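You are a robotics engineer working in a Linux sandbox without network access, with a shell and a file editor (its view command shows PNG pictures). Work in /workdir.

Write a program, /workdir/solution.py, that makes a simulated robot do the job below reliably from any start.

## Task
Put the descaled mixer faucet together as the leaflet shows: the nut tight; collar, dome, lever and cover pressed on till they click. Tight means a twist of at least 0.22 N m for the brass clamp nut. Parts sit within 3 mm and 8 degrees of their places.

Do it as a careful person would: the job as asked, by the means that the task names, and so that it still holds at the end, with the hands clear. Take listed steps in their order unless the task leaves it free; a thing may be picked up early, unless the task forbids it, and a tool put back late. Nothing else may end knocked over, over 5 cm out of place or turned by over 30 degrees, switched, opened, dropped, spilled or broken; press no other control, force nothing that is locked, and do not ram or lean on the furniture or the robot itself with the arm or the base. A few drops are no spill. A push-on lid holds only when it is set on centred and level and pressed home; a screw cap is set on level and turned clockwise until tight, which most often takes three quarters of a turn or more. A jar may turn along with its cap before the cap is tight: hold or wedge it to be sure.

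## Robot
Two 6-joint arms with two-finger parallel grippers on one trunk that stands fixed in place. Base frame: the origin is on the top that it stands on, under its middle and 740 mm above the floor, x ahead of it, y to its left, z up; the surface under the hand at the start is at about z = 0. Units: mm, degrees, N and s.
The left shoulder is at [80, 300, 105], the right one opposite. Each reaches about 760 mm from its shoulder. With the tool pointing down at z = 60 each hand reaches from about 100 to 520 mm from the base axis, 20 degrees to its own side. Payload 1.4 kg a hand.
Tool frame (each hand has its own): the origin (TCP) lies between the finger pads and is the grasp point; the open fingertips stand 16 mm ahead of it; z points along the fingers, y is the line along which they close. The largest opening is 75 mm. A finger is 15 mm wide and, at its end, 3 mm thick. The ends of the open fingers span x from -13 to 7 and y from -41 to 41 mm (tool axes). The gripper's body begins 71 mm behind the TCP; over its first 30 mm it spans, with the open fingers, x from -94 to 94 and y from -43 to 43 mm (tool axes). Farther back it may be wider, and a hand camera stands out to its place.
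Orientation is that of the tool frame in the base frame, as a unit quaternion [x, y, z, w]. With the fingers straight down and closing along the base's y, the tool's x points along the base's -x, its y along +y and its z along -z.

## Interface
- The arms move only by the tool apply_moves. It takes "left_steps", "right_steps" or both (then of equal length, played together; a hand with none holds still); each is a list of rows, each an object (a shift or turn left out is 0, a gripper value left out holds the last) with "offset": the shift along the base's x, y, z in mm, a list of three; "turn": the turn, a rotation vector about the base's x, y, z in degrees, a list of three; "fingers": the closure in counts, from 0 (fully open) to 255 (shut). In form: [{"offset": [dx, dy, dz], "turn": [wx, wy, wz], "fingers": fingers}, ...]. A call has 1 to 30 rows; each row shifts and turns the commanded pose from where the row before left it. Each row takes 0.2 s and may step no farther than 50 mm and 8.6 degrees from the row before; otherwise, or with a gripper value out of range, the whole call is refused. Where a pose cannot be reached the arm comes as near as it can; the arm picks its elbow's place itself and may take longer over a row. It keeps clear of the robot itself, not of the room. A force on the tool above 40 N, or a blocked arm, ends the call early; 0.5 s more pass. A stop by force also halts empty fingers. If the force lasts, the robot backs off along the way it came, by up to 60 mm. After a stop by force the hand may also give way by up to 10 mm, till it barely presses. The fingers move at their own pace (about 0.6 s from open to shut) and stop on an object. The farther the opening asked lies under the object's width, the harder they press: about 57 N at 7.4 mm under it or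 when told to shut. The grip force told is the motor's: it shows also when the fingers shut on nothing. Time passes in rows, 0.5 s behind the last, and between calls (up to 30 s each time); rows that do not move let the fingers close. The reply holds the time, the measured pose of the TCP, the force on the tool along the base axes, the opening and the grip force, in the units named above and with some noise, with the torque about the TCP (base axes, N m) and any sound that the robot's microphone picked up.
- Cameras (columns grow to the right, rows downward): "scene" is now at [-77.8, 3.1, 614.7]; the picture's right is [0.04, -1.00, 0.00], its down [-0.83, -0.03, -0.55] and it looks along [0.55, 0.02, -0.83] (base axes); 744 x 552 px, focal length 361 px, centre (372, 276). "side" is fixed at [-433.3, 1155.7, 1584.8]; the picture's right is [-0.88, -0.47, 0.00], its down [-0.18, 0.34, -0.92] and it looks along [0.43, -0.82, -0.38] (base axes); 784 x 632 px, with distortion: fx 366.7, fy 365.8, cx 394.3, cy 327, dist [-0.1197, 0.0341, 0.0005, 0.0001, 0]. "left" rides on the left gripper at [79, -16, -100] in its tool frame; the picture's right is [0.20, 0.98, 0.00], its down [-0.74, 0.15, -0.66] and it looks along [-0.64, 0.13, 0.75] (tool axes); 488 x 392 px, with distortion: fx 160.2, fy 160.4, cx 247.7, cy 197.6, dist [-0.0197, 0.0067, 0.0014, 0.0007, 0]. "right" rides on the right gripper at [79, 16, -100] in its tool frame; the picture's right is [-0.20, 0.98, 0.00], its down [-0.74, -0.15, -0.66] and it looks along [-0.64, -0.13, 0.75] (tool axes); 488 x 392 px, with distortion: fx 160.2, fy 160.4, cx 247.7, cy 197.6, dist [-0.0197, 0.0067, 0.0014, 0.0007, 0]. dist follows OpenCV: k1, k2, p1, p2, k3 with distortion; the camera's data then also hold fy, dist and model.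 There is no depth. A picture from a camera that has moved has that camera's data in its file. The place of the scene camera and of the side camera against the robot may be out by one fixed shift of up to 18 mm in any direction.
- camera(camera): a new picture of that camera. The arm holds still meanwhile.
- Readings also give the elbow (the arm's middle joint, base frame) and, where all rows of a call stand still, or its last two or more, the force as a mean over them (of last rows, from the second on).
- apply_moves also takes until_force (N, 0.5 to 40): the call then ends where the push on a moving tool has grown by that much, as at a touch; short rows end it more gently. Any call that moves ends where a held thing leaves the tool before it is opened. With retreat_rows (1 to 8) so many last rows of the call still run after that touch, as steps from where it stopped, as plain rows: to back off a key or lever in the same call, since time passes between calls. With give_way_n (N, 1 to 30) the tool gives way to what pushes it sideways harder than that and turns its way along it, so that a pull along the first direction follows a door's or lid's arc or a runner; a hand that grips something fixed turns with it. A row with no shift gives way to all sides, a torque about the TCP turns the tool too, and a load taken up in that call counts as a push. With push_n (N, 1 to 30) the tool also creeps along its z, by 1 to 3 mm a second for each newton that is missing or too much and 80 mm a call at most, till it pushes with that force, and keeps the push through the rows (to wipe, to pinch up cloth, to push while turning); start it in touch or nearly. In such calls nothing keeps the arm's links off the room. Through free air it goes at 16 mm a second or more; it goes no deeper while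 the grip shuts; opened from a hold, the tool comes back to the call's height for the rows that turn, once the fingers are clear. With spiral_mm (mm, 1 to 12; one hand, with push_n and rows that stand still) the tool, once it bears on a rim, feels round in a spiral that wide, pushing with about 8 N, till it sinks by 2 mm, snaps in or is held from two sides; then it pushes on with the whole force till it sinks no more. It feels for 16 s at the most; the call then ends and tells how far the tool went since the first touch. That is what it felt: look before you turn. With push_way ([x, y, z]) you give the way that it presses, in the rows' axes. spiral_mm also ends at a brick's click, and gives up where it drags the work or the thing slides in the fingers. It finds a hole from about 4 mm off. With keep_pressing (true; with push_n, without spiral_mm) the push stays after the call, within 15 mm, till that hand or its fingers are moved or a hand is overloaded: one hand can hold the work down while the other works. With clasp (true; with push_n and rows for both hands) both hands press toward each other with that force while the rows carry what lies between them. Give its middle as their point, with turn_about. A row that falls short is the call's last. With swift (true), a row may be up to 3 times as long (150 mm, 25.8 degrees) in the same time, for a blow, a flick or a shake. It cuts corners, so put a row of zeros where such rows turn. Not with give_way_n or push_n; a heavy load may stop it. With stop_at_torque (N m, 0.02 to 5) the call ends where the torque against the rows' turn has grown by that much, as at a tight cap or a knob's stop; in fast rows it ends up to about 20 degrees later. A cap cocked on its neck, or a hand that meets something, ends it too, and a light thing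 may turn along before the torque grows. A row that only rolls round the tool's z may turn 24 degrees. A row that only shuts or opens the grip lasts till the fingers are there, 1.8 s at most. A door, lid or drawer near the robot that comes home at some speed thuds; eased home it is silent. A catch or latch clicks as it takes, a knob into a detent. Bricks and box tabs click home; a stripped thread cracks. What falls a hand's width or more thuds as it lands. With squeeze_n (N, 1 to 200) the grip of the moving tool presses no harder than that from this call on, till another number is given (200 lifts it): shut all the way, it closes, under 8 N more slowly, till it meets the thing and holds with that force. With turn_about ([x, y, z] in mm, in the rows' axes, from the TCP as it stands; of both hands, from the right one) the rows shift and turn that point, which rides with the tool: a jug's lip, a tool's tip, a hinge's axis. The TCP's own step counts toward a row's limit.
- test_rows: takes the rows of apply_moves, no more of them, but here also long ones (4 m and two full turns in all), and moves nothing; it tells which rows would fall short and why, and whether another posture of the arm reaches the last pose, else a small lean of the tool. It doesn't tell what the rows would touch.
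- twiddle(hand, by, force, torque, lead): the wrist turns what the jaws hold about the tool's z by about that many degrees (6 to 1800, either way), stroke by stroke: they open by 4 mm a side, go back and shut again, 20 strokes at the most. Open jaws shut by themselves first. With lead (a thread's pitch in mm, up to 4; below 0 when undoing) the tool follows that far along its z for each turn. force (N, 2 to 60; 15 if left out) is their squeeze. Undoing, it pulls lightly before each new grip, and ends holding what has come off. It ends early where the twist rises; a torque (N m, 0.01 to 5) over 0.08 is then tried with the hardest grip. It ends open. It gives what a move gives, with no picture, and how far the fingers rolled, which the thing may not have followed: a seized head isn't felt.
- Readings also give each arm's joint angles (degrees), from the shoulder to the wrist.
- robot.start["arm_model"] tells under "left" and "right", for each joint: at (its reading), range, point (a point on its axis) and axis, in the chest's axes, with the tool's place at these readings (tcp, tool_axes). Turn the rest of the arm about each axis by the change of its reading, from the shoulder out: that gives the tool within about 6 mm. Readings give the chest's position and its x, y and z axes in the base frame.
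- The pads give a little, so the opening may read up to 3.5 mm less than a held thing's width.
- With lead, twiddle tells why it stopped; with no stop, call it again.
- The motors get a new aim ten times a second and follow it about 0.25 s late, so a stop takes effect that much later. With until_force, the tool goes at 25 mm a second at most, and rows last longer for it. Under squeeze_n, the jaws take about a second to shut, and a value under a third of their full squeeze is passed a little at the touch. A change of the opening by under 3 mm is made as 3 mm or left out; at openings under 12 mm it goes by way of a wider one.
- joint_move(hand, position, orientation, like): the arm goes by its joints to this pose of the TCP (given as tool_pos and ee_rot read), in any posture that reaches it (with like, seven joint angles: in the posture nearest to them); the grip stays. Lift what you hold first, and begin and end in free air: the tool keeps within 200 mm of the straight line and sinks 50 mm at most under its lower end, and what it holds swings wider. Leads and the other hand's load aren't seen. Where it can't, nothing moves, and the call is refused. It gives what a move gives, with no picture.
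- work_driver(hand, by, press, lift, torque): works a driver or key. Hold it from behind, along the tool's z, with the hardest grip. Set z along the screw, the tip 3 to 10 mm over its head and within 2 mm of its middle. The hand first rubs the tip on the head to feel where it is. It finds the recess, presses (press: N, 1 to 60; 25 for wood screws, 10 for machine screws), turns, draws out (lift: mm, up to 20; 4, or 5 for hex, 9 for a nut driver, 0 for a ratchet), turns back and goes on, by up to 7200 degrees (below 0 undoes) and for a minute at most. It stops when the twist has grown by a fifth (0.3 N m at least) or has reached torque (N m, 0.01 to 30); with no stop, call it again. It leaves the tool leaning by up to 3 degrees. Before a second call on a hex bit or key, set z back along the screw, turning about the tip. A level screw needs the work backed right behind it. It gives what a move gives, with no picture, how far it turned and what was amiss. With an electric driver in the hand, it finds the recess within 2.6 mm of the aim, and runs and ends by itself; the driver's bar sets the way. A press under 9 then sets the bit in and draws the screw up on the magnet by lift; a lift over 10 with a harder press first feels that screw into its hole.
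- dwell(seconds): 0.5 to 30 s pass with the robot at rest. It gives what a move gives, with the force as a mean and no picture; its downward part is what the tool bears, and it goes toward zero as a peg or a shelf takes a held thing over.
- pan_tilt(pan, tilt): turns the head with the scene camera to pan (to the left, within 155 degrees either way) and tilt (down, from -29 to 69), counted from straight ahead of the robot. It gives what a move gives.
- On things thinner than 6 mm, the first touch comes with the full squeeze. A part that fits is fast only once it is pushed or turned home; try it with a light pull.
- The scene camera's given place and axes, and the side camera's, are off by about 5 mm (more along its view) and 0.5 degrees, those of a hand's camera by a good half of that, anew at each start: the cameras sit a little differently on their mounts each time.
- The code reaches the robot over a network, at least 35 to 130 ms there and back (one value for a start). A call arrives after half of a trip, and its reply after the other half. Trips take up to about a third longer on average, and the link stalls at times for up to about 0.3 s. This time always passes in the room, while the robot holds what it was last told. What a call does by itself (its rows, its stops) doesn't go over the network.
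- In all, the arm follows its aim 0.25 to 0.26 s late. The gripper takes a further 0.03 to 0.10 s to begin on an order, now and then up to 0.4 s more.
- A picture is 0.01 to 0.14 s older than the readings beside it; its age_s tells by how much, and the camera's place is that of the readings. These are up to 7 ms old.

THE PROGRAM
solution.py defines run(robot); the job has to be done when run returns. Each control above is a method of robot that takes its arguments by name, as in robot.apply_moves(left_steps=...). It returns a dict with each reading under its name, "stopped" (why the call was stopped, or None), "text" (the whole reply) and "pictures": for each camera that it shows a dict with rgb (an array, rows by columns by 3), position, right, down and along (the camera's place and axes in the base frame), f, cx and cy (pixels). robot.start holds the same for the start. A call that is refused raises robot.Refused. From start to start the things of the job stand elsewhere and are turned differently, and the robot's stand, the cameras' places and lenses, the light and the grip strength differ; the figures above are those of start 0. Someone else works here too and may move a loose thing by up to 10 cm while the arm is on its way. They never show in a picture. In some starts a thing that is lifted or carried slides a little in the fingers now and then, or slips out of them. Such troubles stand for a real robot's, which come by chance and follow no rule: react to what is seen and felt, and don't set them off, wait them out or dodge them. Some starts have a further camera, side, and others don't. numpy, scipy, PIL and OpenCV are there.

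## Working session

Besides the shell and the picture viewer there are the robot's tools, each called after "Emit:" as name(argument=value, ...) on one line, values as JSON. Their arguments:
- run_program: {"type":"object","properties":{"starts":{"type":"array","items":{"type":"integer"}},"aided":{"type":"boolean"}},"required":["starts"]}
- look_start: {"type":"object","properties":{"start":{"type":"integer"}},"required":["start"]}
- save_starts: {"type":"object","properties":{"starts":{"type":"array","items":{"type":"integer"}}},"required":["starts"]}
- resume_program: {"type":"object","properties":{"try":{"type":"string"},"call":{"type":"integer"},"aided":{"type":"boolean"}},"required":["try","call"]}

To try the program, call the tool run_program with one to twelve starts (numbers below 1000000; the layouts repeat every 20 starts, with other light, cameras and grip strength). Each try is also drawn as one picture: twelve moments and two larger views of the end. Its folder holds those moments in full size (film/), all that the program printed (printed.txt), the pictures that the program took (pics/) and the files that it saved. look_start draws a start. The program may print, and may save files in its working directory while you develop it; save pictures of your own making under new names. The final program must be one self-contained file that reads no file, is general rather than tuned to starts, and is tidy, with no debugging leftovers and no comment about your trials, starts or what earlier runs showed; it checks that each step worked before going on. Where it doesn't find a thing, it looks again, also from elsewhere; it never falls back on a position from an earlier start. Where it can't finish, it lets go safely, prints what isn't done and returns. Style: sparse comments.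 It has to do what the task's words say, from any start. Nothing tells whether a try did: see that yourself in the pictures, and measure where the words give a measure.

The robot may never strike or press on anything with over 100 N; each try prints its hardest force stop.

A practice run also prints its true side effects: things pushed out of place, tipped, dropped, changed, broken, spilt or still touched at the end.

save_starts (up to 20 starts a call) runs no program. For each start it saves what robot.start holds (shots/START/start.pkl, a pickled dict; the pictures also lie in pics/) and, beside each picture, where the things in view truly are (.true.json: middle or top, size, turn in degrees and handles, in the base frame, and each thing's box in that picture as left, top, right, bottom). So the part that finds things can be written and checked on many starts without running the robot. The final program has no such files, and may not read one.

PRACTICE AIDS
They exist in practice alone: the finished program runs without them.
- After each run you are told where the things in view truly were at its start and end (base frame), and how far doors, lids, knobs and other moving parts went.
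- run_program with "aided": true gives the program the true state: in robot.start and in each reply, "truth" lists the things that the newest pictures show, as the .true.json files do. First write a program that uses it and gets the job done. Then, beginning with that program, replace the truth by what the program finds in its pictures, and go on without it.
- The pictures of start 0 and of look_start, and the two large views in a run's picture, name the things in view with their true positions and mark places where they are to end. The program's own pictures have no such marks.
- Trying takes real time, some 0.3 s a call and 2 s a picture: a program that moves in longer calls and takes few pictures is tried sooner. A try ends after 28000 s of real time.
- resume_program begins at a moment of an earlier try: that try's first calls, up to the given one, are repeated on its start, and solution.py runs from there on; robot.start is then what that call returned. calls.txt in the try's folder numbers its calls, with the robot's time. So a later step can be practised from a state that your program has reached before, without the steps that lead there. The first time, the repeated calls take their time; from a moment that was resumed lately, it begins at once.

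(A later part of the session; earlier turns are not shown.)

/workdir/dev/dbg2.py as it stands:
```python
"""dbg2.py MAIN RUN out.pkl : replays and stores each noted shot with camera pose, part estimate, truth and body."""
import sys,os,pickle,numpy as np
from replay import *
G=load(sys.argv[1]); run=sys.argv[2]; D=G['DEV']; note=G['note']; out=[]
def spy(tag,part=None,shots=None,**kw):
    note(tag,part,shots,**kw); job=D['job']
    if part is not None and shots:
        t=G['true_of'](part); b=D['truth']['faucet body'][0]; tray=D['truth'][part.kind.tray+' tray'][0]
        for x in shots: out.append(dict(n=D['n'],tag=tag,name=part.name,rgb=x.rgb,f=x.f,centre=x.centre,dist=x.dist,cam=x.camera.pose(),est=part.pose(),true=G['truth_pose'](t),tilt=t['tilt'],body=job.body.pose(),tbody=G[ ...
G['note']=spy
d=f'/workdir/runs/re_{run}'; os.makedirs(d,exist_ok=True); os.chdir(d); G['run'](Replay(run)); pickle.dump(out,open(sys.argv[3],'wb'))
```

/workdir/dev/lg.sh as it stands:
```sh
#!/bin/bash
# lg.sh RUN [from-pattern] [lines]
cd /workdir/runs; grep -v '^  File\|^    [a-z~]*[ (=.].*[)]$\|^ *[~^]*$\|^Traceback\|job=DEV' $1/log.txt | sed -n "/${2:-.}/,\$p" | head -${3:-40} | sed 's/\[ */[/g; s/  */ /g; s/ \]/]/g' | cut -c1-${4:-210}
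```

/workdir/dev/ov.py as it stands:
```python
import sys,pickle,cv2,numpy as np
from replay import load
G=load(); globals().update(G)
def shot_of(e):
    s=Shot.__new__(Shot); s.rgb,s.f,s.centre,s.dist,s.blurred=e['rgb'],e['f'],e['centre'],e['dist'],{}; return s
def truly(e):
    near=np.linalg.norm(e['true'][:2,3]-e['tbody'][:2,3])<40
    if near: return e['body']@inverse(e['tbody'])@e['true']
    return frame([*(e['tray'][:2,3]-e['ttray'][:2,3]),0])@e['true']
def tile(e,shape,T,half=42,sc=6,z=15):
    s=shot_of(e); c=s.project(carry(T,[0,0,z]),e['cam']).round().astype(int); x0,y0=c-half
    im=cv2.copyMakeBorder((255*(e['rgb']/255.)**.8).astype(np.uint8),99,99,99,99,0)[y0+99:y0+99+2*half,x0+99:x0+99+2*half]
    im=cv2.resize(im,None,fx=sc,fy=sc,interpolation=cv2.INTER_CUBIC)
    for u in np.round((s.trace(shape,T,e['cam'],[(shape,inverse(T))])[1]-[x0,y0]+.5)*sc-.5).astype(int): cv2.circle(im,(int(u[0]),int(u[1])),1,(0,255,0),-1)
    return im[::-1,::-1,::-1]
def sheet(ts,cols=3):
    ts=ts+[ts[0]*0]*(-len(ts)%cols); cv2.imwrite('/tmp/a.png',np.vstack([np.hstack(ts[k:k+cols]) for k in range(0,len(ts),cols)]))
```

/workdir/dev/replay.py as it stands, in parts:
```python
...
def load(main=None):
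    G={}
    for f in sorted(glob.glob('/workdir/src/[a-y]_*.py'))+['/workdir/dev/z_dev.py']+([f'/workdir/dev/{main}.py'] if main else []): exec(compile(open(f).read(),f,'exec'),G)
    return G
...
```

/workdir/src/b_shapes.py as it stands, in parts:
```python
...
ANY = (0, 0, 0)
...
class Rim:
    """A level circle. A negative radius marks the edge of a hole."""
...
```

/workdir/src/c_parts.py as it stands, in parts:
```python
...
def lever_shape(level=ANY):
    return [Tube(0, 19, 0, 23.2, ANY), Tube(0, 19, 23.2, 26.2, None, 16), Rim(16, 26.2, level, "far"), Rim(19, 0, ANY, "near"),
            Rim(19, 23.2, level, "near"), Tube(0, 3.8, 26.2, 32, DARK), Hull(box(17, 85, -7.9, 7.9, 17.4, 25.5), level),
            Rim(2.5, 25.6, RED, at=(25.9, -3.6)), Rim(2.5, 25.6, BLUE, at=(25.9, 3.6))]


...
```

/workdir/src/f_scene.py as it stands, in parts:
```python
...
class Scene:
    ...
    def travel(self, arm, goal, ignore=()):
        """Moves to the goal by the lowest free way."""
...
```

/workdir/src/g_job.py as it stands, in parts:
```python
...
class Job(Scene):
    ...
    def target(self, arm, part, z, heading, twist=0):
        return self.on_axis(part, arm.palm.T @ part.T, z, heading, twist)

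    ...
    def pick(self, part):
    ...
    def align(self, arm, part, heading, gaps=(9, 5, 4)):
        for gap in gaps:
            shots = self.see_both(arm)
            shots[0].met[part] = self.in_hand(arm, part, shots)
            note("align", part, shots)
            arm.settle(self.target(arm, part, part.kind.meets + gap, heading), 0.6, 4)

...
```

```bash
cd /workdir
cd dev; cat > main4.py <<'E'
RESUME=('023_start0/ck_8.pkl',373)
def main(job):
    p=job.parts[9]; arm,heading=job.pick(p); job.travel(arm,job.target(arm,p,p.kind.hover,heading)); job.align(arm,p,heading,(12,6))
E
export OMP_NUM_THREADS=1 OPENBLAS_NUM_THREADS=1; python dbg2.py main4 024_start0 /tmp/s24.pkl >/dev/null; ./lg.sh re_024_start0 . 9 150 | grep TRUE; python - <<'E'
from ov import *
S=pickle.load(open('/tmp/s24.pkl','rb')); L=[e for e in S if 'lever' in e['name']]
sheet([tile(e,lever_shape(),e['est'],half=h,sc=420//(2*h),z=20) for e,h in zip([L[k] for k in (0,1,2)],(30,35,35))]+[tile(e,[Rim(1,0,ANY)],e['est'],half=h,sc=420//(2*h),z=20) for e,h in zip([L[k] for k in (0,1,2)],(30,35,35))])
E
```

```text
[381] approach leve at [345.1 251.3 3.7] t0.0 y178.5 TRUE [341 255 4] t0 y-180 | oran.73 leve.66 #1
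[384] approach leve at [344.9 251.4 3.5] t0.0 y178.5 TRUE [341 255 4] t0 y-180 | oran.64 leve.66 #2
[392] lifted leve at [344.3 252. 60.6] t0.9 y179.1 palm [-1 1 1][0 1 0] TRUE [338 256 62] t0 y-180 | leve.64 #3 opening=36.8
[396] align leve on [0.2 -3.3 212.] t0.4 y0.3 palm [-2 1 2][0 0 0] TRUE [5 -3 214] t0 y-0 | body.59 dome.64 leve.56 | body.74 dome.57 #4
[402] align leve on [-0.9 -1.4 213.] t0.2 y-0.1 palm [-2 1 2][0 0 0] TRUE [4 -1 215] t0 y-0 | body.60 dome.62 leve.55 | body.75 dome.56 #5
```

View /tmp/a.png

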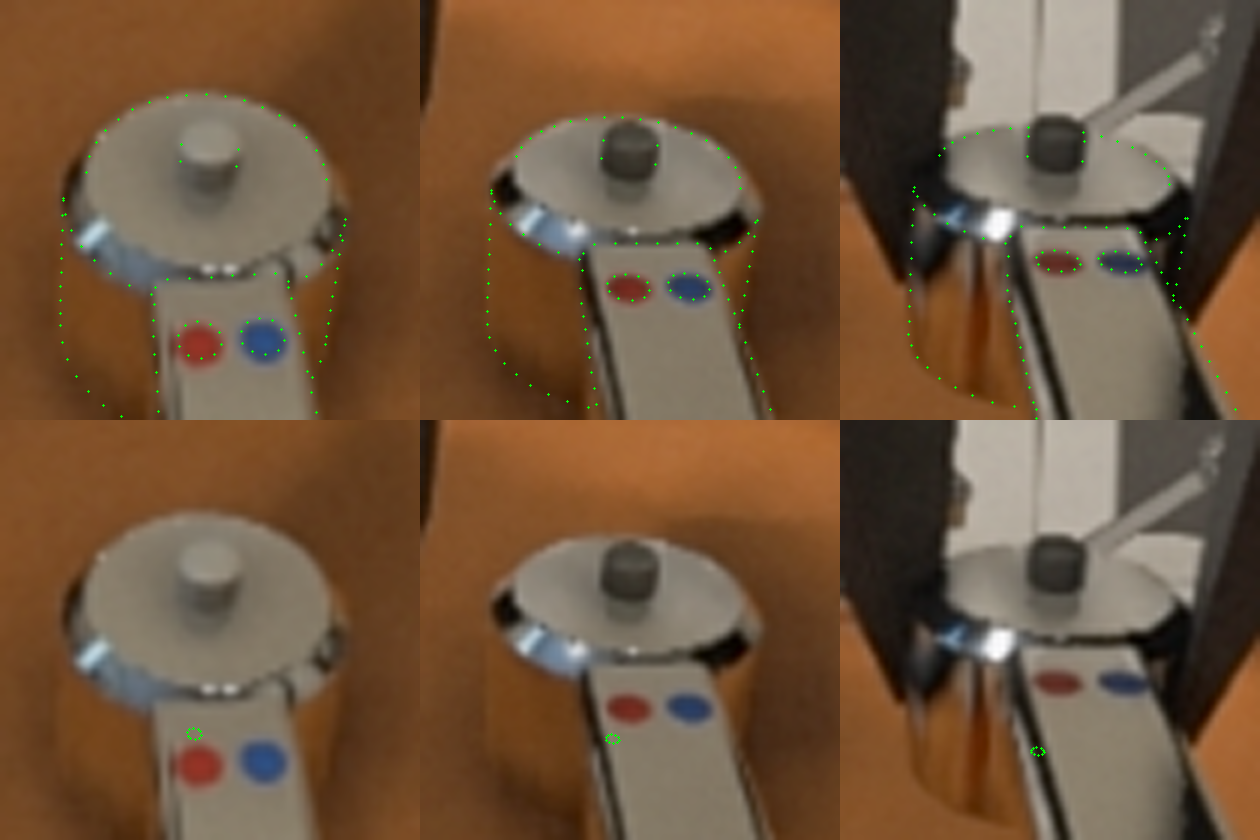

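```bash
cd /workdir && wc -l src/*.py dev/*.py && cat build.sh
```

```text
    78 src/a_geometry.py
   147 src/b_shapes.py
    91 src/c_parts.py
   238 src/d_seeing.py
   243 src/e_arm.py
   154 src/f_scene.py
   280 src/g_job.py
   172 dev/core.py
    12 dev/dbg1.py
    11 dev/dbg2.py
    25 dev/lab.py
     3 dev/main1.py
    11 dev/main2.py
     2 dev/main3.py
     3 dev/main4.py
   129 dev/motion.py
    65 dev/off.py
    17 dev/ov.py
    28 dev/replay.py
    11 dev/show.py
    31 dev/t10.py
     8 dev/t11.py
    11 dev/t12.py
    13 dev/t13.py
    34 dev/t2.py
    31 dev/t6.py
    26 dev/t7.py
    61 dev/t8.py
     5 dev/t9.py
    15 dev/v.py
    81 dev/z_dev.py
  2036 total
#!/bin/bash
cd /workdir; cat src/[a-y]_*.py dev/z_dev.py dev/${1:-main1}.py > solution.py; python -m py_compile solution.py
```

```bash
cd /workdir && cat src/a_geometry.py src/b_shapes.py src/c_parts.py
```

```text
"""Assembles the mixer faucet with two arms, guided by the hand cameras.

One Kalman filter holds the poses of all parts and the errors of both arms. Each picture
updates it by fitting the outlines of the parts. Units: mm, degrees, N.
"""
import re
from collections import namedtuple

import cv2
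import numpy as np
from scipy.linalg import block_diag
from scipy.spatial import ConvexHull
from scipy.spatial.transform import Rotation

UP = np.array([0.0, 0.0, 1.0])


class Setback(Exception):
    """A step did not work out."""


# ---------------------------------------------------------------- geometry

def unit(v):
    return v / np.maximum(np.linalg.norm(v, axis=-1, keepdims=True), 1e-9)


def rot(degrees):
    return cv2.Rodrigues(np.radians(np.asarray(degrees, float)))[0]


def rotvec(R):
    return np.degrees(Rotation.from_matrix(R).as_rotvec())


def frame(p=(0, 0, 0), R=np.eye(3)):
    T = np.eye(4)
    T[:3, :3], T[:3, 3] = R, p
    return T


def upright(x=0, y=0, z=0, yaw=0):
    return frame([x, y, z], rot([0, 0, yaw]))


def leaning(p, heading, lean):
    """Tool pose at p with the fingers down, leaning toward the heading."""
    return frame(p, rot([0, 0, heading]) @ rot([0, -lean, 0]) @ np.diag([-1.0, 1.0, -1.0]))


def nudge(x):
    return frame(x[:3], rot(x[3:6]))


def inverse(T):
    return frame(-T[:3, :3].T @ T[:3, 3], T[:3, :3].T)


def carry(T, points):
    return np.asarray(points, float) @ T[:3, :3].T + T[:3, 3]


def wrap(angle):
    return (angle + 180) % 360 - 180


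def bearing(v):
    return np.degrees(np.arctan2(v[1], v[0]))


def tilt(T):
    return np.degrees(np.arccos(np.clip(T[2, 2], -1, 1)))


def apart(A, B):
    return np.linalg.norm(A[:3, 3] - B[:3, 3]), np.linalg.norm(rotvec(A[:3, :3] @ B[:3, :3].T))


# ---------------------------------------------------------------- shapes

# Colour weights under which a thing is brighter than what lies around it.
ANY = (0, 0, 0)
PALE = (-0.2, 0, 1.0)
DARK = (-0.5, -0.5, 0)
GREY = (-0.8, 0, 1.0)
BLUE = (-0.6, 0, 0.6)
RED = (0.7, -0.9, -0.3)
BRASS = (0.5, 0, -1.3)
BRONZE = (0.7, -0.9, -0.9)
YELLOW = (-0.9, 1.9, -1.0)
ORANGE = (1.3, -1.9, 0)


def edge_set(points, tangents, outward, look):
    return np.hstack([np.broadcast_to(a, points.shape) for a in (points, tangents, outward, look)])


def segment(a, b, outward, look, spacing=2.5):
    a, b = np.asarray(a, float), np.asarray(b, float)
    count = max(1, round(np.linalg.norm(b - a) / spacing))
    return edge_set(a + (np.arange(count)[:, None] + 0.5) / count * (b - a), unit(b - a), outward, look)


NO_EDGES = np.zeros((0, 12))


def edges_of(shape, eye):
    """A shape is a list of pieces. Each shows edges to an eye; the solid ones also hide and hold points."""
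    return np.vstack([np.pad(piece.edges(eye), ((0, 0), (0, 1)), constant_values=k) for k, piece in enumerate(shape)])


class Line:
    solid = False

    def __init__(self, a, b, outward, look, spacing=2.5):
        self.set = segment(a, b, outward, look, spacing)

    def edges(self, eye):
        return self.set


class Rim:
    """A level circle. A negative radius marks the edge of a hole."""
    solid = False

    def __init__(self, r, z, look, arc="all", at=(0, 0)):
        a = np.linspace(0, 2 * np.pi, int(np.clip(2.2 * abs(r), 10, 56)), endpoint=False)
        self.r, self.arc, self.radial = abs(r), arc, np.stack([np.cos(a), np.sin(a), 0 * a], 1)
        self.set = edge_set(abs(r) * self.radial + [*at, z], np.cross(UP, self.radial), np.sign(r) * self.radial, look)

    def edges(self, eye):
        near = self.radial[:, :2] @ eye[:2] > self.r
        return self.set if self.arc == "all" else self.set[near == (self.arc == "near")]


class Tube:
    """An upright tube that may taper to r_top; with a look, its two flanks count as edges."""
    solid = True

    def __init__(self, bore, r, z0, z1, look=None, r_top=None):
        self.bore, self.r, self.z0, self.z1, self.look, self.r_top = bore, r, z0, z1, look, r_top or r

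    def edges(self, eye):
        slope = (self.r_top - self.r) / (self.z1 - self.z0)
        cosine = (self.r + slope * (eye[2] - self.z0)) / max(np.linalg.norm(eye[:2]), 1e-6)
        if self.look is None or abs(cosine) >= 1:
            return NO_EDGES
        angles = np.arctan2(eye[1], eye[0]) + np.arccos(cosine) * np.array([1, -1])
        radials = np.stack([np.cos(angles), np.sin(angles), 0 * angles], 1)
        return np.vstack([segment(self.r * e + self.z0 * UP, self.r_top * e + self.z1 * UP, e, self.look) for e in radials])

    def hides(self, eye, points):
        d = points - eye
        levels = (np.array([[self.z0 + 0.3], [self.z1 - 0.3]]) - eye[2]) / (d[:, 2] + 1e-9)
        first, last = np.maximum(levels.min(0), 0), np.minimum(levels.max(0), 1)
        slope = (self.r_top - self.r) / (self.z1 - self.z0)
        t = first + np.linspace(0, 1, 9)[:, None] * (last - first)
        nearest = np.clip(-(d[:, :2] @ eye[:2]) / ((d[:, :2] ** 2).sum(1) + 1e-9), first, np.maximum(first, last))
        along = eye + np.vstack([t, nearest])[..., None] * d
        r = np.hypot(along[..., 0], along[..., 1])
        within = (r < self.r + slope * (along[..., 2] - self.z0) - 0.3).any(0)
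        return (first < last) & within & (r.max(0) > self.bore + 0.3 * np.sign(self.bore))

    def holds(self, points, margin):
        level = (points[:, 2] > self.z0 - margin) & (points[:, 2] < self.z1 + margin)
        return level & (np.hypot(points[:, 0], points[:, 1]) < max(self.r, self.r_top) + margin)


class Hull:
    """A convex solid; with a look, its silhouette above the level floor counts as edges."""
    solid = True

    def __init__(self, corners, look=None, spacing=2.5, floor=-np.inf, swell=-0.3):
        hull = ConvexHull(corners)
        self.corners, self.planes, self.swell, self.sets = hull.points, hull.equations, swell, []
        for face, others in enumerate(hull.neighbors):
            for k, other in enumerate(others):
                a, b = hull.points[np.delete(hull.simplices[face], k)]
                normals = self.planes[[face, other], :3]
                if look is not None and face < other and normals[0] @ normals[1] < 0.9999 and max(a[2], b[2]) > floor:
                    self.sets.append((face, other, segment(a, b, unit(normals.sum(0)), look, spacing)))

    def edges(self, eye):
        seen = self.planes @ [*eye, 1] > 0
        return np.vstack([NO_EDGES] + [edges for a, b, edges in self.sets if seen[a] != seen[b]])

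    def hides(self, eye, points):
        height = self.planes @ [*eye, 1] - self.swell
        rate = (points - eye) @ self.planes[:, :3].T + 1e-12
        t = -height / rate
        return np.where(rate < 0, t, 0).max(1).clip(0) < np.where(rate > 0, t, 1).min(1).clip(max=1)

    def holds(self, points, margin):
        return (points @ self.planes[:, :3].T + self.planes[:, 3] < margin).all(1)


def box(x0, x1, y0, y1, z0, z1):
    return [(x, y, z) for x in (x0, x1) for y in (y0, y1) for z in (z0, z1)]


def rounded(width, depth, radius, z0, z1):
    a = np.radians(np.arange(4)[:, None] * 90 + [0, 30, 60, 90])
    centres = np.array([[1, 1], [-1, 1], [-1, -1], [1, -1]]) * [width / 2 - radius, depth / 2 - radius]
    outline = (centres[:, None] + radius * np.stack([np.cos(a), np.sin(a)], -1)).reshape(-1, 2)
    return [(x, y, z) for x, y in outline for z in (z0, z1)]


def pipe(start, end, r, look=None):
    """A round bar between two points (x, z)."""
    ends = np.array([[x, 0.0, z] for x, z in (start, end)])
    a = np.linspace(0, 2 * np.pi, 16, endpoint=False)[:, None]
    ring = r * (np.cos(a) * np.cross(unit(ends[1] - ends[0]), [0, 1, 0]) + np.sin(a) * [0, 1, 0])
    return Hull((ends[:, None] + ring).reshape(-1, 3), look, 4)


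def lattice(x0, x1, y0, y1, z0, z1, pitch=14):
    spans = [np.linspace(a, b, int(np.ceil(abs(b - a) / pitch)) + 1) for a, b in ((x0, x1), (y0, y1), (z0, z1))]
    return np.stack(np.meshgrid(*spans), -1).reshape(-1, 3)


def annulus(bore, r, height, look):
    return [Rim(r, height, look, "far"), Rim(r, 0, look, "near"), Rim(-bore, height, look, "near"),
            Rim(-bore, 0, look, "far"), Tube(bore, r, 0, height, look)]


# ---------------------------------------------------------------- the faucet
# Each part's frame lies at the middle of its foot, with x toward its slot, rib, nozzle or handle.
# The level faces of chrome look grey on a tray; elsewhere they may mirror anything.

POST_TOP = 159.0


def body_shape(_=None):
    slot = [Line((19.9, s * 5.1, 127), (19.9, s * 5.1, 157), (0, -s, 0), (0.6, 0.4, 0)) for s in (1, -1)]
    return slot + [Hull(box(-70, 70, -100, 100, 35, 52.2), GREY, 7, floor=40), Hull(box(-68, 68, -98, 98, 0, 35)),
                   Tube(0, 27.9, 52, 76), Rim(27.9, 75.7, ANY), Tube(0, 20.5, 76, 125, BRASS),
                   Tube(18, 20.5, 125, 158.5, BRASS), Rim(20.2, 158.7, BRASS, "far"), Rim(-18, 159, ANY)]


def glide_shape(level=ANY):
    return annulus(22.1, 26.5, 5, PALE if level == GREY else ANY)


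def seal_shape(_=None):
    return annulus(22.1, 26.5, 5, DARK)


def spout_shape(level=ANY):
    return [Tube(21.5, 26.5, 2, 39.7, ANY), Rim(26.5, 39.6, level), Rim(-21.3, 39.6, level), Rim(26.5, 2, ANY, "near"),
            pipe((26, 22), (44, 22), 10, ANY), pipe((44, 22), (128, 52), 10, ANY), pipe((128, 52), (158, 62), 11),
            pipe((156, 32), (156, 64), 12)]


def collar_shape(level=ANY):
    return [Tube(21.5, 27.5, 0, 12, ANY), Rim(27.5, 12, level), Rim(-21.2, 12, level), Rim(27.5, 0, ANY, "near")]


def cartridge_shape(_=None):
    return [Tube(0, 17.3, 0, 7.7), Tube(0, 17.3, 7.7, 37, BLUE), Rim(17.3, 7.7, BLUE, "near"), Rim(17.3, 0, PALE, "near"),
            Rim(17.1, 36.9, BLUE, "far"), Tube(0, 12.3, 37, 50.2, BLUE), Rim(12.1, 50.1, BLUE, "far"),
            Hull(box(-4.2, 4.2, -4.2, 4.2, 50, 72.8), (-0.2, 0, 0.7), floor=51), Hull(box(16.8, 20.4, -4.4, 4.4, 2, 36), RED)]


def nut_shape(_=None):
    return [Tube(13.2, 24, 0, 19.4, BRONZE), Rim(24, 0, BRONZE, "near"), Rim(23.8, 19.4, BRONZE, "far"),
            Tube(13.2, 18, 19.4, 28), Rim(-13.2, 28.1, ANY)]


def dome_shape(level=ANY):
    return [Tube(18, 27.5, 0, 21, ANY), Tube(18, 27.7, 21, 33.8, ANY, 21.2), Rim(21.2, 33.8, level, "far"),
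            Rim(-18, 34, level), Rim(27.6, 21, level, "near"), Rim(27.5, 0, ANY, "near")]


def lever_shape(level=ANY):
    return [Tube(0, 19, 0, 23.2, ANY), Tube(0, 19, 23.2, 26.2, None, 16), Rim(16, 26.2, level, "far"), Rim(19, 0, ANY, "near"),
            Rim(19, 23.2, level, "near"), Tube(0, 3.8, 26.2, 32, DARK), Hull(box(17, 85, -7.9, 7.9, 17.4, 25.5), level),
            Rim(2.5, 25.6, RED, at=(25.9, -3.6)), Rim(2.5, 25.6, BLUE, at=(25.9, 3.6))]


def cover_shape(_=None):
    return [Tube(0, 10.9, 0, 9.8, DARK), Rim(10.8, 9.8, DARK, "far"), Rim(10.9, 0, DARK, "near")]


def tray_shape(look):
    return [Hull(rounded(270, 240, 18, 10.9, 11), look, 9, swell=-1)]


# shows: the least share of its outline that counts as seen; lies: height of its foot on the tray;
# width, hold, aside: where the pads take it; squeeze: how hard;
# meets, seat: height of its foot where it first meets the faucet and where it ends;
# turn: its direction from the faucet's front, if that matters; fix: how it is made fast.
Kind = namedtuple("Kind", "name shape tray shows lies width hold aside squeeze hover meets seat turn entry fix")
STEPS = [
    Kind("white glide ring", glide_shape, "yellow", 0.6, 12, 53, 2.5, 0, 8, 173, POST_TOP, 75.3, None, "plain", "slide"),
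    Kind("black seal ring", seal_shape, "yellow", 0.6, 12, 4.8, 6, 24.3, 15, 173, POST_TOP, 80.3, None, "hook", "drop"),
    Kind("spout", spout_shape, "orange", 0.38, 4, 53, 19, 0, 200, 173, POST_TOP, 85.3, -55, "over", "rest"),
    Kind("black seal ring", seal_shape, "yellow", 0.6, 12, 4.8, 6, 24.3, 15, 173, POST_TOP, 125.3, None, "hook", "drop"),
    Kind("white glide ring", glide_shape, "yellow", 0.6, 12, 53, 2.5, 0, 8, 173, POST_TOP, 130.3, None, "plain", "slide"),
    Kind("collar", collar_shape, "yellow", 0.42, 4, 55, 10, 0, 200, 173, POST_TOP, 136, None, "over", "click"),
    Kind("cartridge", cartridge_shape, "yellow", 0.42, 4, 24.6, 46.5, 0, 30, 173, POST_TOP, 127.7, 0, "into", "key"),
    Kind("nut", nut_shape, "yellow", 0.5, 4, 48, 13, 0, 200, 211, POST_TOP, 149, None, "plain", "screw"),
    Kind("dome", dome_shape, "orange", 0.38, 4, 55, 11.5, 0, 200, 211, 168.4, 148, None, "over", "click"),
    Kind("lever", lever_shape, "orange", 0.38, 4, 38, 11.5, 0, 200, 214, 200.3, 182, 0, "plain", "click"),
    Kind("cover", cover_shape, "orange", 0.6, 4, 22, 7.5, 0, 200, 230, 214, 208, None, "plain", "click"),
]

# Cross-sections of a finger in the tool frame: z, x from, x to, thickness.
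FINGERTIP = [(14.5, -5.15, 5.7, 2.8), (-4, -20.9, 6.2, 5.85)]
FINGER = [(15.5, -4.5, 5.7, 2.5), (-4, -21, 6.2, 6), (-52, -60, 10, 25), (-71, -72, 12, 20)]
PAD = np.array([0.0, 0.0, 10.0])


def finger(sections, y, **options):
    return Hull([(x, y + np.sign(y) * d, z) for z, x0, x1, depth in sections for x in (x0, x1) for d in (0, depth)], **options)
```

```bash
cd /workdir && cat src/d_seeing.py
```

```text
# ---------------------------------------------------------------- seeing

OPPONENT = np.array([[0.33, 0.33, 0.33], [0.7, 0, -0.7], [-0.6, 1.2, -0.6]])
# How far beside an outline its edges are sought in each round, in pixels.
FINE = (6, 4, 2.5, 2)
COARSE = (24, 12, 6, 3, 2)
# The share of an outline that meets edges by chance.
CHANCE = 0.25


class Thing:
    """A frame that hangs on a parent frame; six filter states tell how it may be off."""

    def __init__(self, world, name, shape=(), parent=None, T=np.eye(4), spread=(0, 0)):
        self.world, self.name, self.shape, self.parent, self.T = world, name, list(shape), parent, T
        self.states = world.enrol(self)
        self.present = True
        self.doubt(spread)

    def pose(self):
        return self.T if self.parent is None else self.parent.pose() @ self.T

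    def own_twists(self):
        T = self.pose()
        turn = np.radians(T[:3, :3])
        return np.block([[T[:3, :3], np.cross(T[:3, 3], turn.T).T], [np.zeros((3, 3)), turn]])

    def twists(self):
        """How each state moves this frame: shift at the origin and turn, in the base axes."""
        twists = np.zeros((6, len(self.world.cov))) if self.parent is None else self.parent.twists()
        twists[:, self.states] = self.own_twists()
        return twists

    def correct(self, step):
        self.T = self.T @ nudge(step)

    def doubt(self, spread):
        spread = np.repeat(spread, 6 // len(spread))
        self.world.cov[self.states, self.states] += np.diag(np.square(spread))

    def put(self, parent, pose, spread):
        self.parent, self.T, self.present = parent, pose if parent is None else inverse(parent.pose()) @ pose, True
        self.world.cov[self.states], self.world.cov[:, self.states] = 0, 0
        self.doubt(spread)

    def holds(self, points, margin):
        local = carry(inverse(self.pose()), points)
        return any(piece.solid and piece.holds(local, margin).any() for piece in self.shape)


def strength(fall, look):
    """How clearly a fall of colour across an edge suits the edge's look."""
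    return np.where(look.any(-1), (fall * look).sum(-1), np.linalg.norm(fall @ OPPONENT.T, axis=-1))


def belief(g):
    g = np.maximum(g, 0) ** 2
    return g / (g + 0.08 ** 2)


class Shot:
    def __init__(self, picture, camera):
        self.camera, self.rgb, self.blurred = camera, picture["rgb"], {}
        self.f = np.array([picture["f"], picture.get("fy", picture["f"])])
        self.centre = np.array([picture["cx"], picture["cy"]]) - 0.5
        self.dist = np.array(picture.get("dist", [0] * 5), float)

    def project(self, points, camera):
        C = carry(inverse(camera), points)
        depth = np.maximum(C[..., 2], 1e-3)
        a, b = C[..., 0] / depth, C[..., 1] / depth
        k1, k2, p1, p2 = self.dist[:4]
        r2 = np.minimum(a * a + b * b, 6.0)
        radial = 1 + r2 * (k1 + k2 * r2)
        u = a * radial + 2 * p1 * a * b + p2 * (r2 + 2 * a * a)
        v = b * radial + 2 * p2 * a * b + p1 * (r2 + 2 * b * b)
        return np.stack([u, v], -1) * self.f + self.centre

    def shows(self, uv, margin=3):
        return ((uv > margin) & (uv < np.array(self.rgb.shape[1::-1]) - 1 - margin)).all(-1)

    def sample(self, uv, scale):
        if scale not in self.blurred:
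            self.blurred[scale] = cv2.GaussianBlur(self.rgb.astype(np.float32), (0, 0), 0.6 * scale)
        where = np.clip(uv, -9, 9999).astype(np.float32)
        return cv2.remap(self.blurred[scale], where, None, cv2.INTER_LINEAR, borderMode=cv2.BORDER_REPLICATE)

    def trace(self, shape, T, camera, blockers, margin=3):
        """The visible edges of a shape at T: points, pixels, outward normals in the picture, looks, pieces."""
        edges = edges_of(shape, carry(inverse(T), camera[:3, 3]))
        points = carry(T, edges[:, :3])
        keep = self.shows(self.project(points, camera), margin)
        for pieces, back in blockers:
            eye, local = carry(back, camera[:3, 3]), carry(back, points)
            for piece in pieces:
                if piece.solid and keep.any():
                    keep[keep] = ~piece.hides(eye, local[keep])
        edges, points = edges[keep], points[keep]
        uv = self.project(points, camera)
        along, outward = (self.project(points + 0.3 * edges[:, k:k + 3] @ T[:3, :3].T, camera) - uv for k in (3, 6))
        normal = unit(along)[:, ::-1] * [1, -1]
        return points, uv, normal * np.where((outward * normal).sum(1) < 0, -1, 1)[:, None], edges[:, 9:12], edges[:, 12]

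    def steps(self, uv, normal, look, reach):
        """The three strongest colour steps along each normal: offsets and weights."""
        scale = max(1, reach / 6)
        s = np.arange(-reach / scale - 1.5, reach / scale + 1.6, 0.5)
        tangent = normal[:, ::-1] * [1, -1]
        line = uv[:, None] + scale * s[:, None] * normal[:, None]
        colours = sum(self.sample(line + k * scale * tangent[:, None], scale) for k in (-1.2, 0, 1.2)) / 3
        g = strength((colours[:, :-3] - colours[:, 3:]) / (colours.mean((1, 2), keepdims=True) + 25), look[:, None])
        before, at, after = g[:, :-2], g[:, 1:-1], g[:, 2:]
        peak = np.where((at > before) & (at >= after) & (at > 0), at, 0)
        offset = scale * (s[2:-3] + 0.25 + 0.25 * (before - after) / np.minimum(before - 2 * at + after, -1e-6))
        best = np.argsort(-peak, axis=1)[:, :3]
        peak = np.take_along_axis(peak, best, 1)
        return np.where(peak > 0, np.take_along_axis(offset, best, 1), 0), belief(peak)

    def scan(self, shape, T, camera, shifts, scale):
        """The best score of a shape's outline over these shifts from T, and the pose that has it."""
        points, _, normal, look, _ = self.trace(shape, T, camera, [(shape, inverse(T))], -60)
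        if len(points) < 12:
            return 0, T
        uv = self.project(points + shifts[:, None], camera)
        inner, outer = (self.sample(uv + k * scale * normal, scale) for k in (-0.8, 0.8))
        met = belief(0.7 * strength((inner - outer) / ((inner + outer).mean(-1, keepdims=True) / 2 + 25), look))
        scores = ((met - CHANCE) * self.shows(uv)).sum(1)
        return scores.max(), frame(shifts[scores.argmax()]) @ T

    def search(self, shape, centre, span, pitch, yaws=(0,)):
        """Likely poses of a shape that stands within the span of the centre, the best first."""
        camera, tile, found = self.camera.pose(), 7 * pitch, []
        shifts, span = lattice(-tile, tile, -tile, tile, 0, 0, pitch), max(span - tile, 0)
        for place in lattice(-span, span, -span, span, 0, 0, 2 * tile) + centre:
            if self.shows(self.project(place, camera), -40):
                found += [self.scan(shape, upright(*place, yaw), camera, shifts, max(1, pitch / 3)) for yaw in yaws]
        return [pose for score, pose in sorted(found, key=lambda entry: -entry[0]) if score > 2]

    def best_turn(self, shape, T):
        camera, shifts = self.camera.pose(), lattice(-2, 2, -2, 2, 0, 0, 2)
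        turns = [self.scan(shape, T @ upright(yaw=yaw), camera, shifts, 1) for yaw in range(0, 360, 4)]
        return max(turns, key=lambda entry: entry[0])[1]


class World:
    SURPRISE = 40

    def __init__(self):
        self.things, self.cov = [], np.zeros((0, 0))

    def enrol(self, thing):
        self.things.append(thing)
        self.cov = np.pad(self.cov, (0, 6))
        return slice(len(self.cov) - 6, len(self.cov))

    def save(self):
        return self.cov.copy(), [(thing.parent, thing.T, thing.present) for thing in self.things]

    def restore(self, saved):
        self.cov = saved[0].copy()
        for thing, state in zip(self.things, saved[1]):
            thing.parent, thing.T, thing.present = state

    def blockers(self, shot):
        return [(t.shape, inverse(t.pose())) for t in self.things if t.present and t.shape and t is not shot.camera]

    def measure(self, shots, things, reach):
        """Per thing in view: how the states move its edges, and where colour steps lie beside them."""
        for shot in shots:
            blockers, camera, sway = self.blockers(shot), shot.camera.pose(), shot.camera.twists()
            for thing in things:
                points, uv, normal, look, pieces = shot.trace(thing.shape, thing.pose(), camera, blockers)
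                if len(points) >= 6:
                    pull = ((shot.project(points[:, None] + 0.1 * np.eye(3), camera) - uv[:, None]) * normal[:, None]).sum(2) / 0.1
                    rows = np.hstack([pull, np.cross(points, pull)]) @ (thing.twists() - sway)
                    # Blur swells or shrinks the whole outline, and each piece may differ a little from its model.
                    swell = (pieces[:, None] == np.unique(pieces)) * np.linalg.norm(pull, axis=1, keepdims=True)
                    yield (rows, *shot.steps(uv, normal, look, reach), 0.25 * np.c_[np.ones(len(uv)), swell])

    def apply(self, step):
        for thing in self.things:
            if step[thing.states].any():
                thing.correct(step[thing.states])

    def fit(self, shots, things, reaches, start=0):
        """Updates the filter, beginning the start's step away from what it expects.

        Gives the share of the outlines that was met, their number of points, and how unlikely the change was.
        """
        n = len(self.cov)
        moved = np.zeros(n) + start
        self.apply(moved)
        for reach in reaches:
            found = list(self.measure(shots, things, reach))
            if not found:
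                return 0, 0, 0
            rows, offsets, weights, swells = zip(*found)
            offsets, weights, swells = np.vstack(offsets), np.vstack(weights), block_diag(*swells)
            rows, prior = np.hstack([np.vstack(rows), swells]), block_diag(self.cov, np.eye(swells.shape[1]))
            used, past, step = rows.any(0), np.pad(moved, (0, swells.shape[1])), np.zeros(len(prior))
            H, P = rows[:, used], prior[np.ix_(used, used)]
            for width in np.geomspace(0.7 * reach, max(0.45, 0.2 * reach), 6):
                share = weights * np.exp(-0.5 * ((offsets - (rows @ step)[:, None]) / width) ** 2)
                share /= (share.sum(1, keepdims=True) + 0.15) * max(width, 1.0) ** 2
                information = H.T @ (H * share.sum(1, keepdims=True))
                gain = np.linalg.inv(np.eye(len(P)) + information @ P)
                pull = gain @ (H.T @ (share * offsets).sum(1) + information @ past[used])
                step = prior[:, used] @ pull - past
            moved += step[:n]
            self.apply(step[:n])
        cov = (prior - prior[:, used] @ gain @ information @ prior[used])[:n, :n]
        self.cov = (cov + cov.T) / 2
        met = (weights * np.exp(-0.5 * ((offsets - (rows @ step)[:, None]) / 0.7) ** 2)).max(1)
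        return met.sum() / max(len(met), 24), len(met), pull @ P @ pull

    def match(self, shots, things, floor, guesses=(), reaches=FINE, mover=None, anew=None, sure=0, allowed=lambda: True):
        """Fits from where the things are expected and from each guess at the mover's pose; keeps the best fit.

        With anew, its doubt, the mover may also have been moved there, if the share sure is met.
        Gives the share met, 0 if under the floor.
        """
        before, mover = self.save(), mover or things[0]
        best, trials = (0, 0, before), [(guess, reaches, anew) for guess in guesses if anew]
        if mover.present:
            trials += [(mover.pose(), reaches if reaches != COARSE else FINE, None)] + [(guess, reaches, None) for guess in guesses if apart(guess, mover.pose())[0] < 60]
        for guess, rounds, doubt in trials:
            if doubt:
                mover.put(mover.parent, guess, doubt)
            start, shift = np.zeros(len(self.cov)), inverse(mover.pose()) @ guess
            start[mover.states] = np.r_[shift[:3, 3], rotvec(shift[:3, :3])]
            met, points, surprise = self.fit(shots, things, rounds, start)
            evidence = points * (met - CHANCE - (self.SURPRISE if doubt else surprise) / 400)
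            if met >= (sure if doubt else floor) and surprise < self.SURPRISE and evidence > best[0] and allowed():
                best = (evidence, met, self.save())
            self.restore(before)
        self.restore(best[2])
        return best[1]
```

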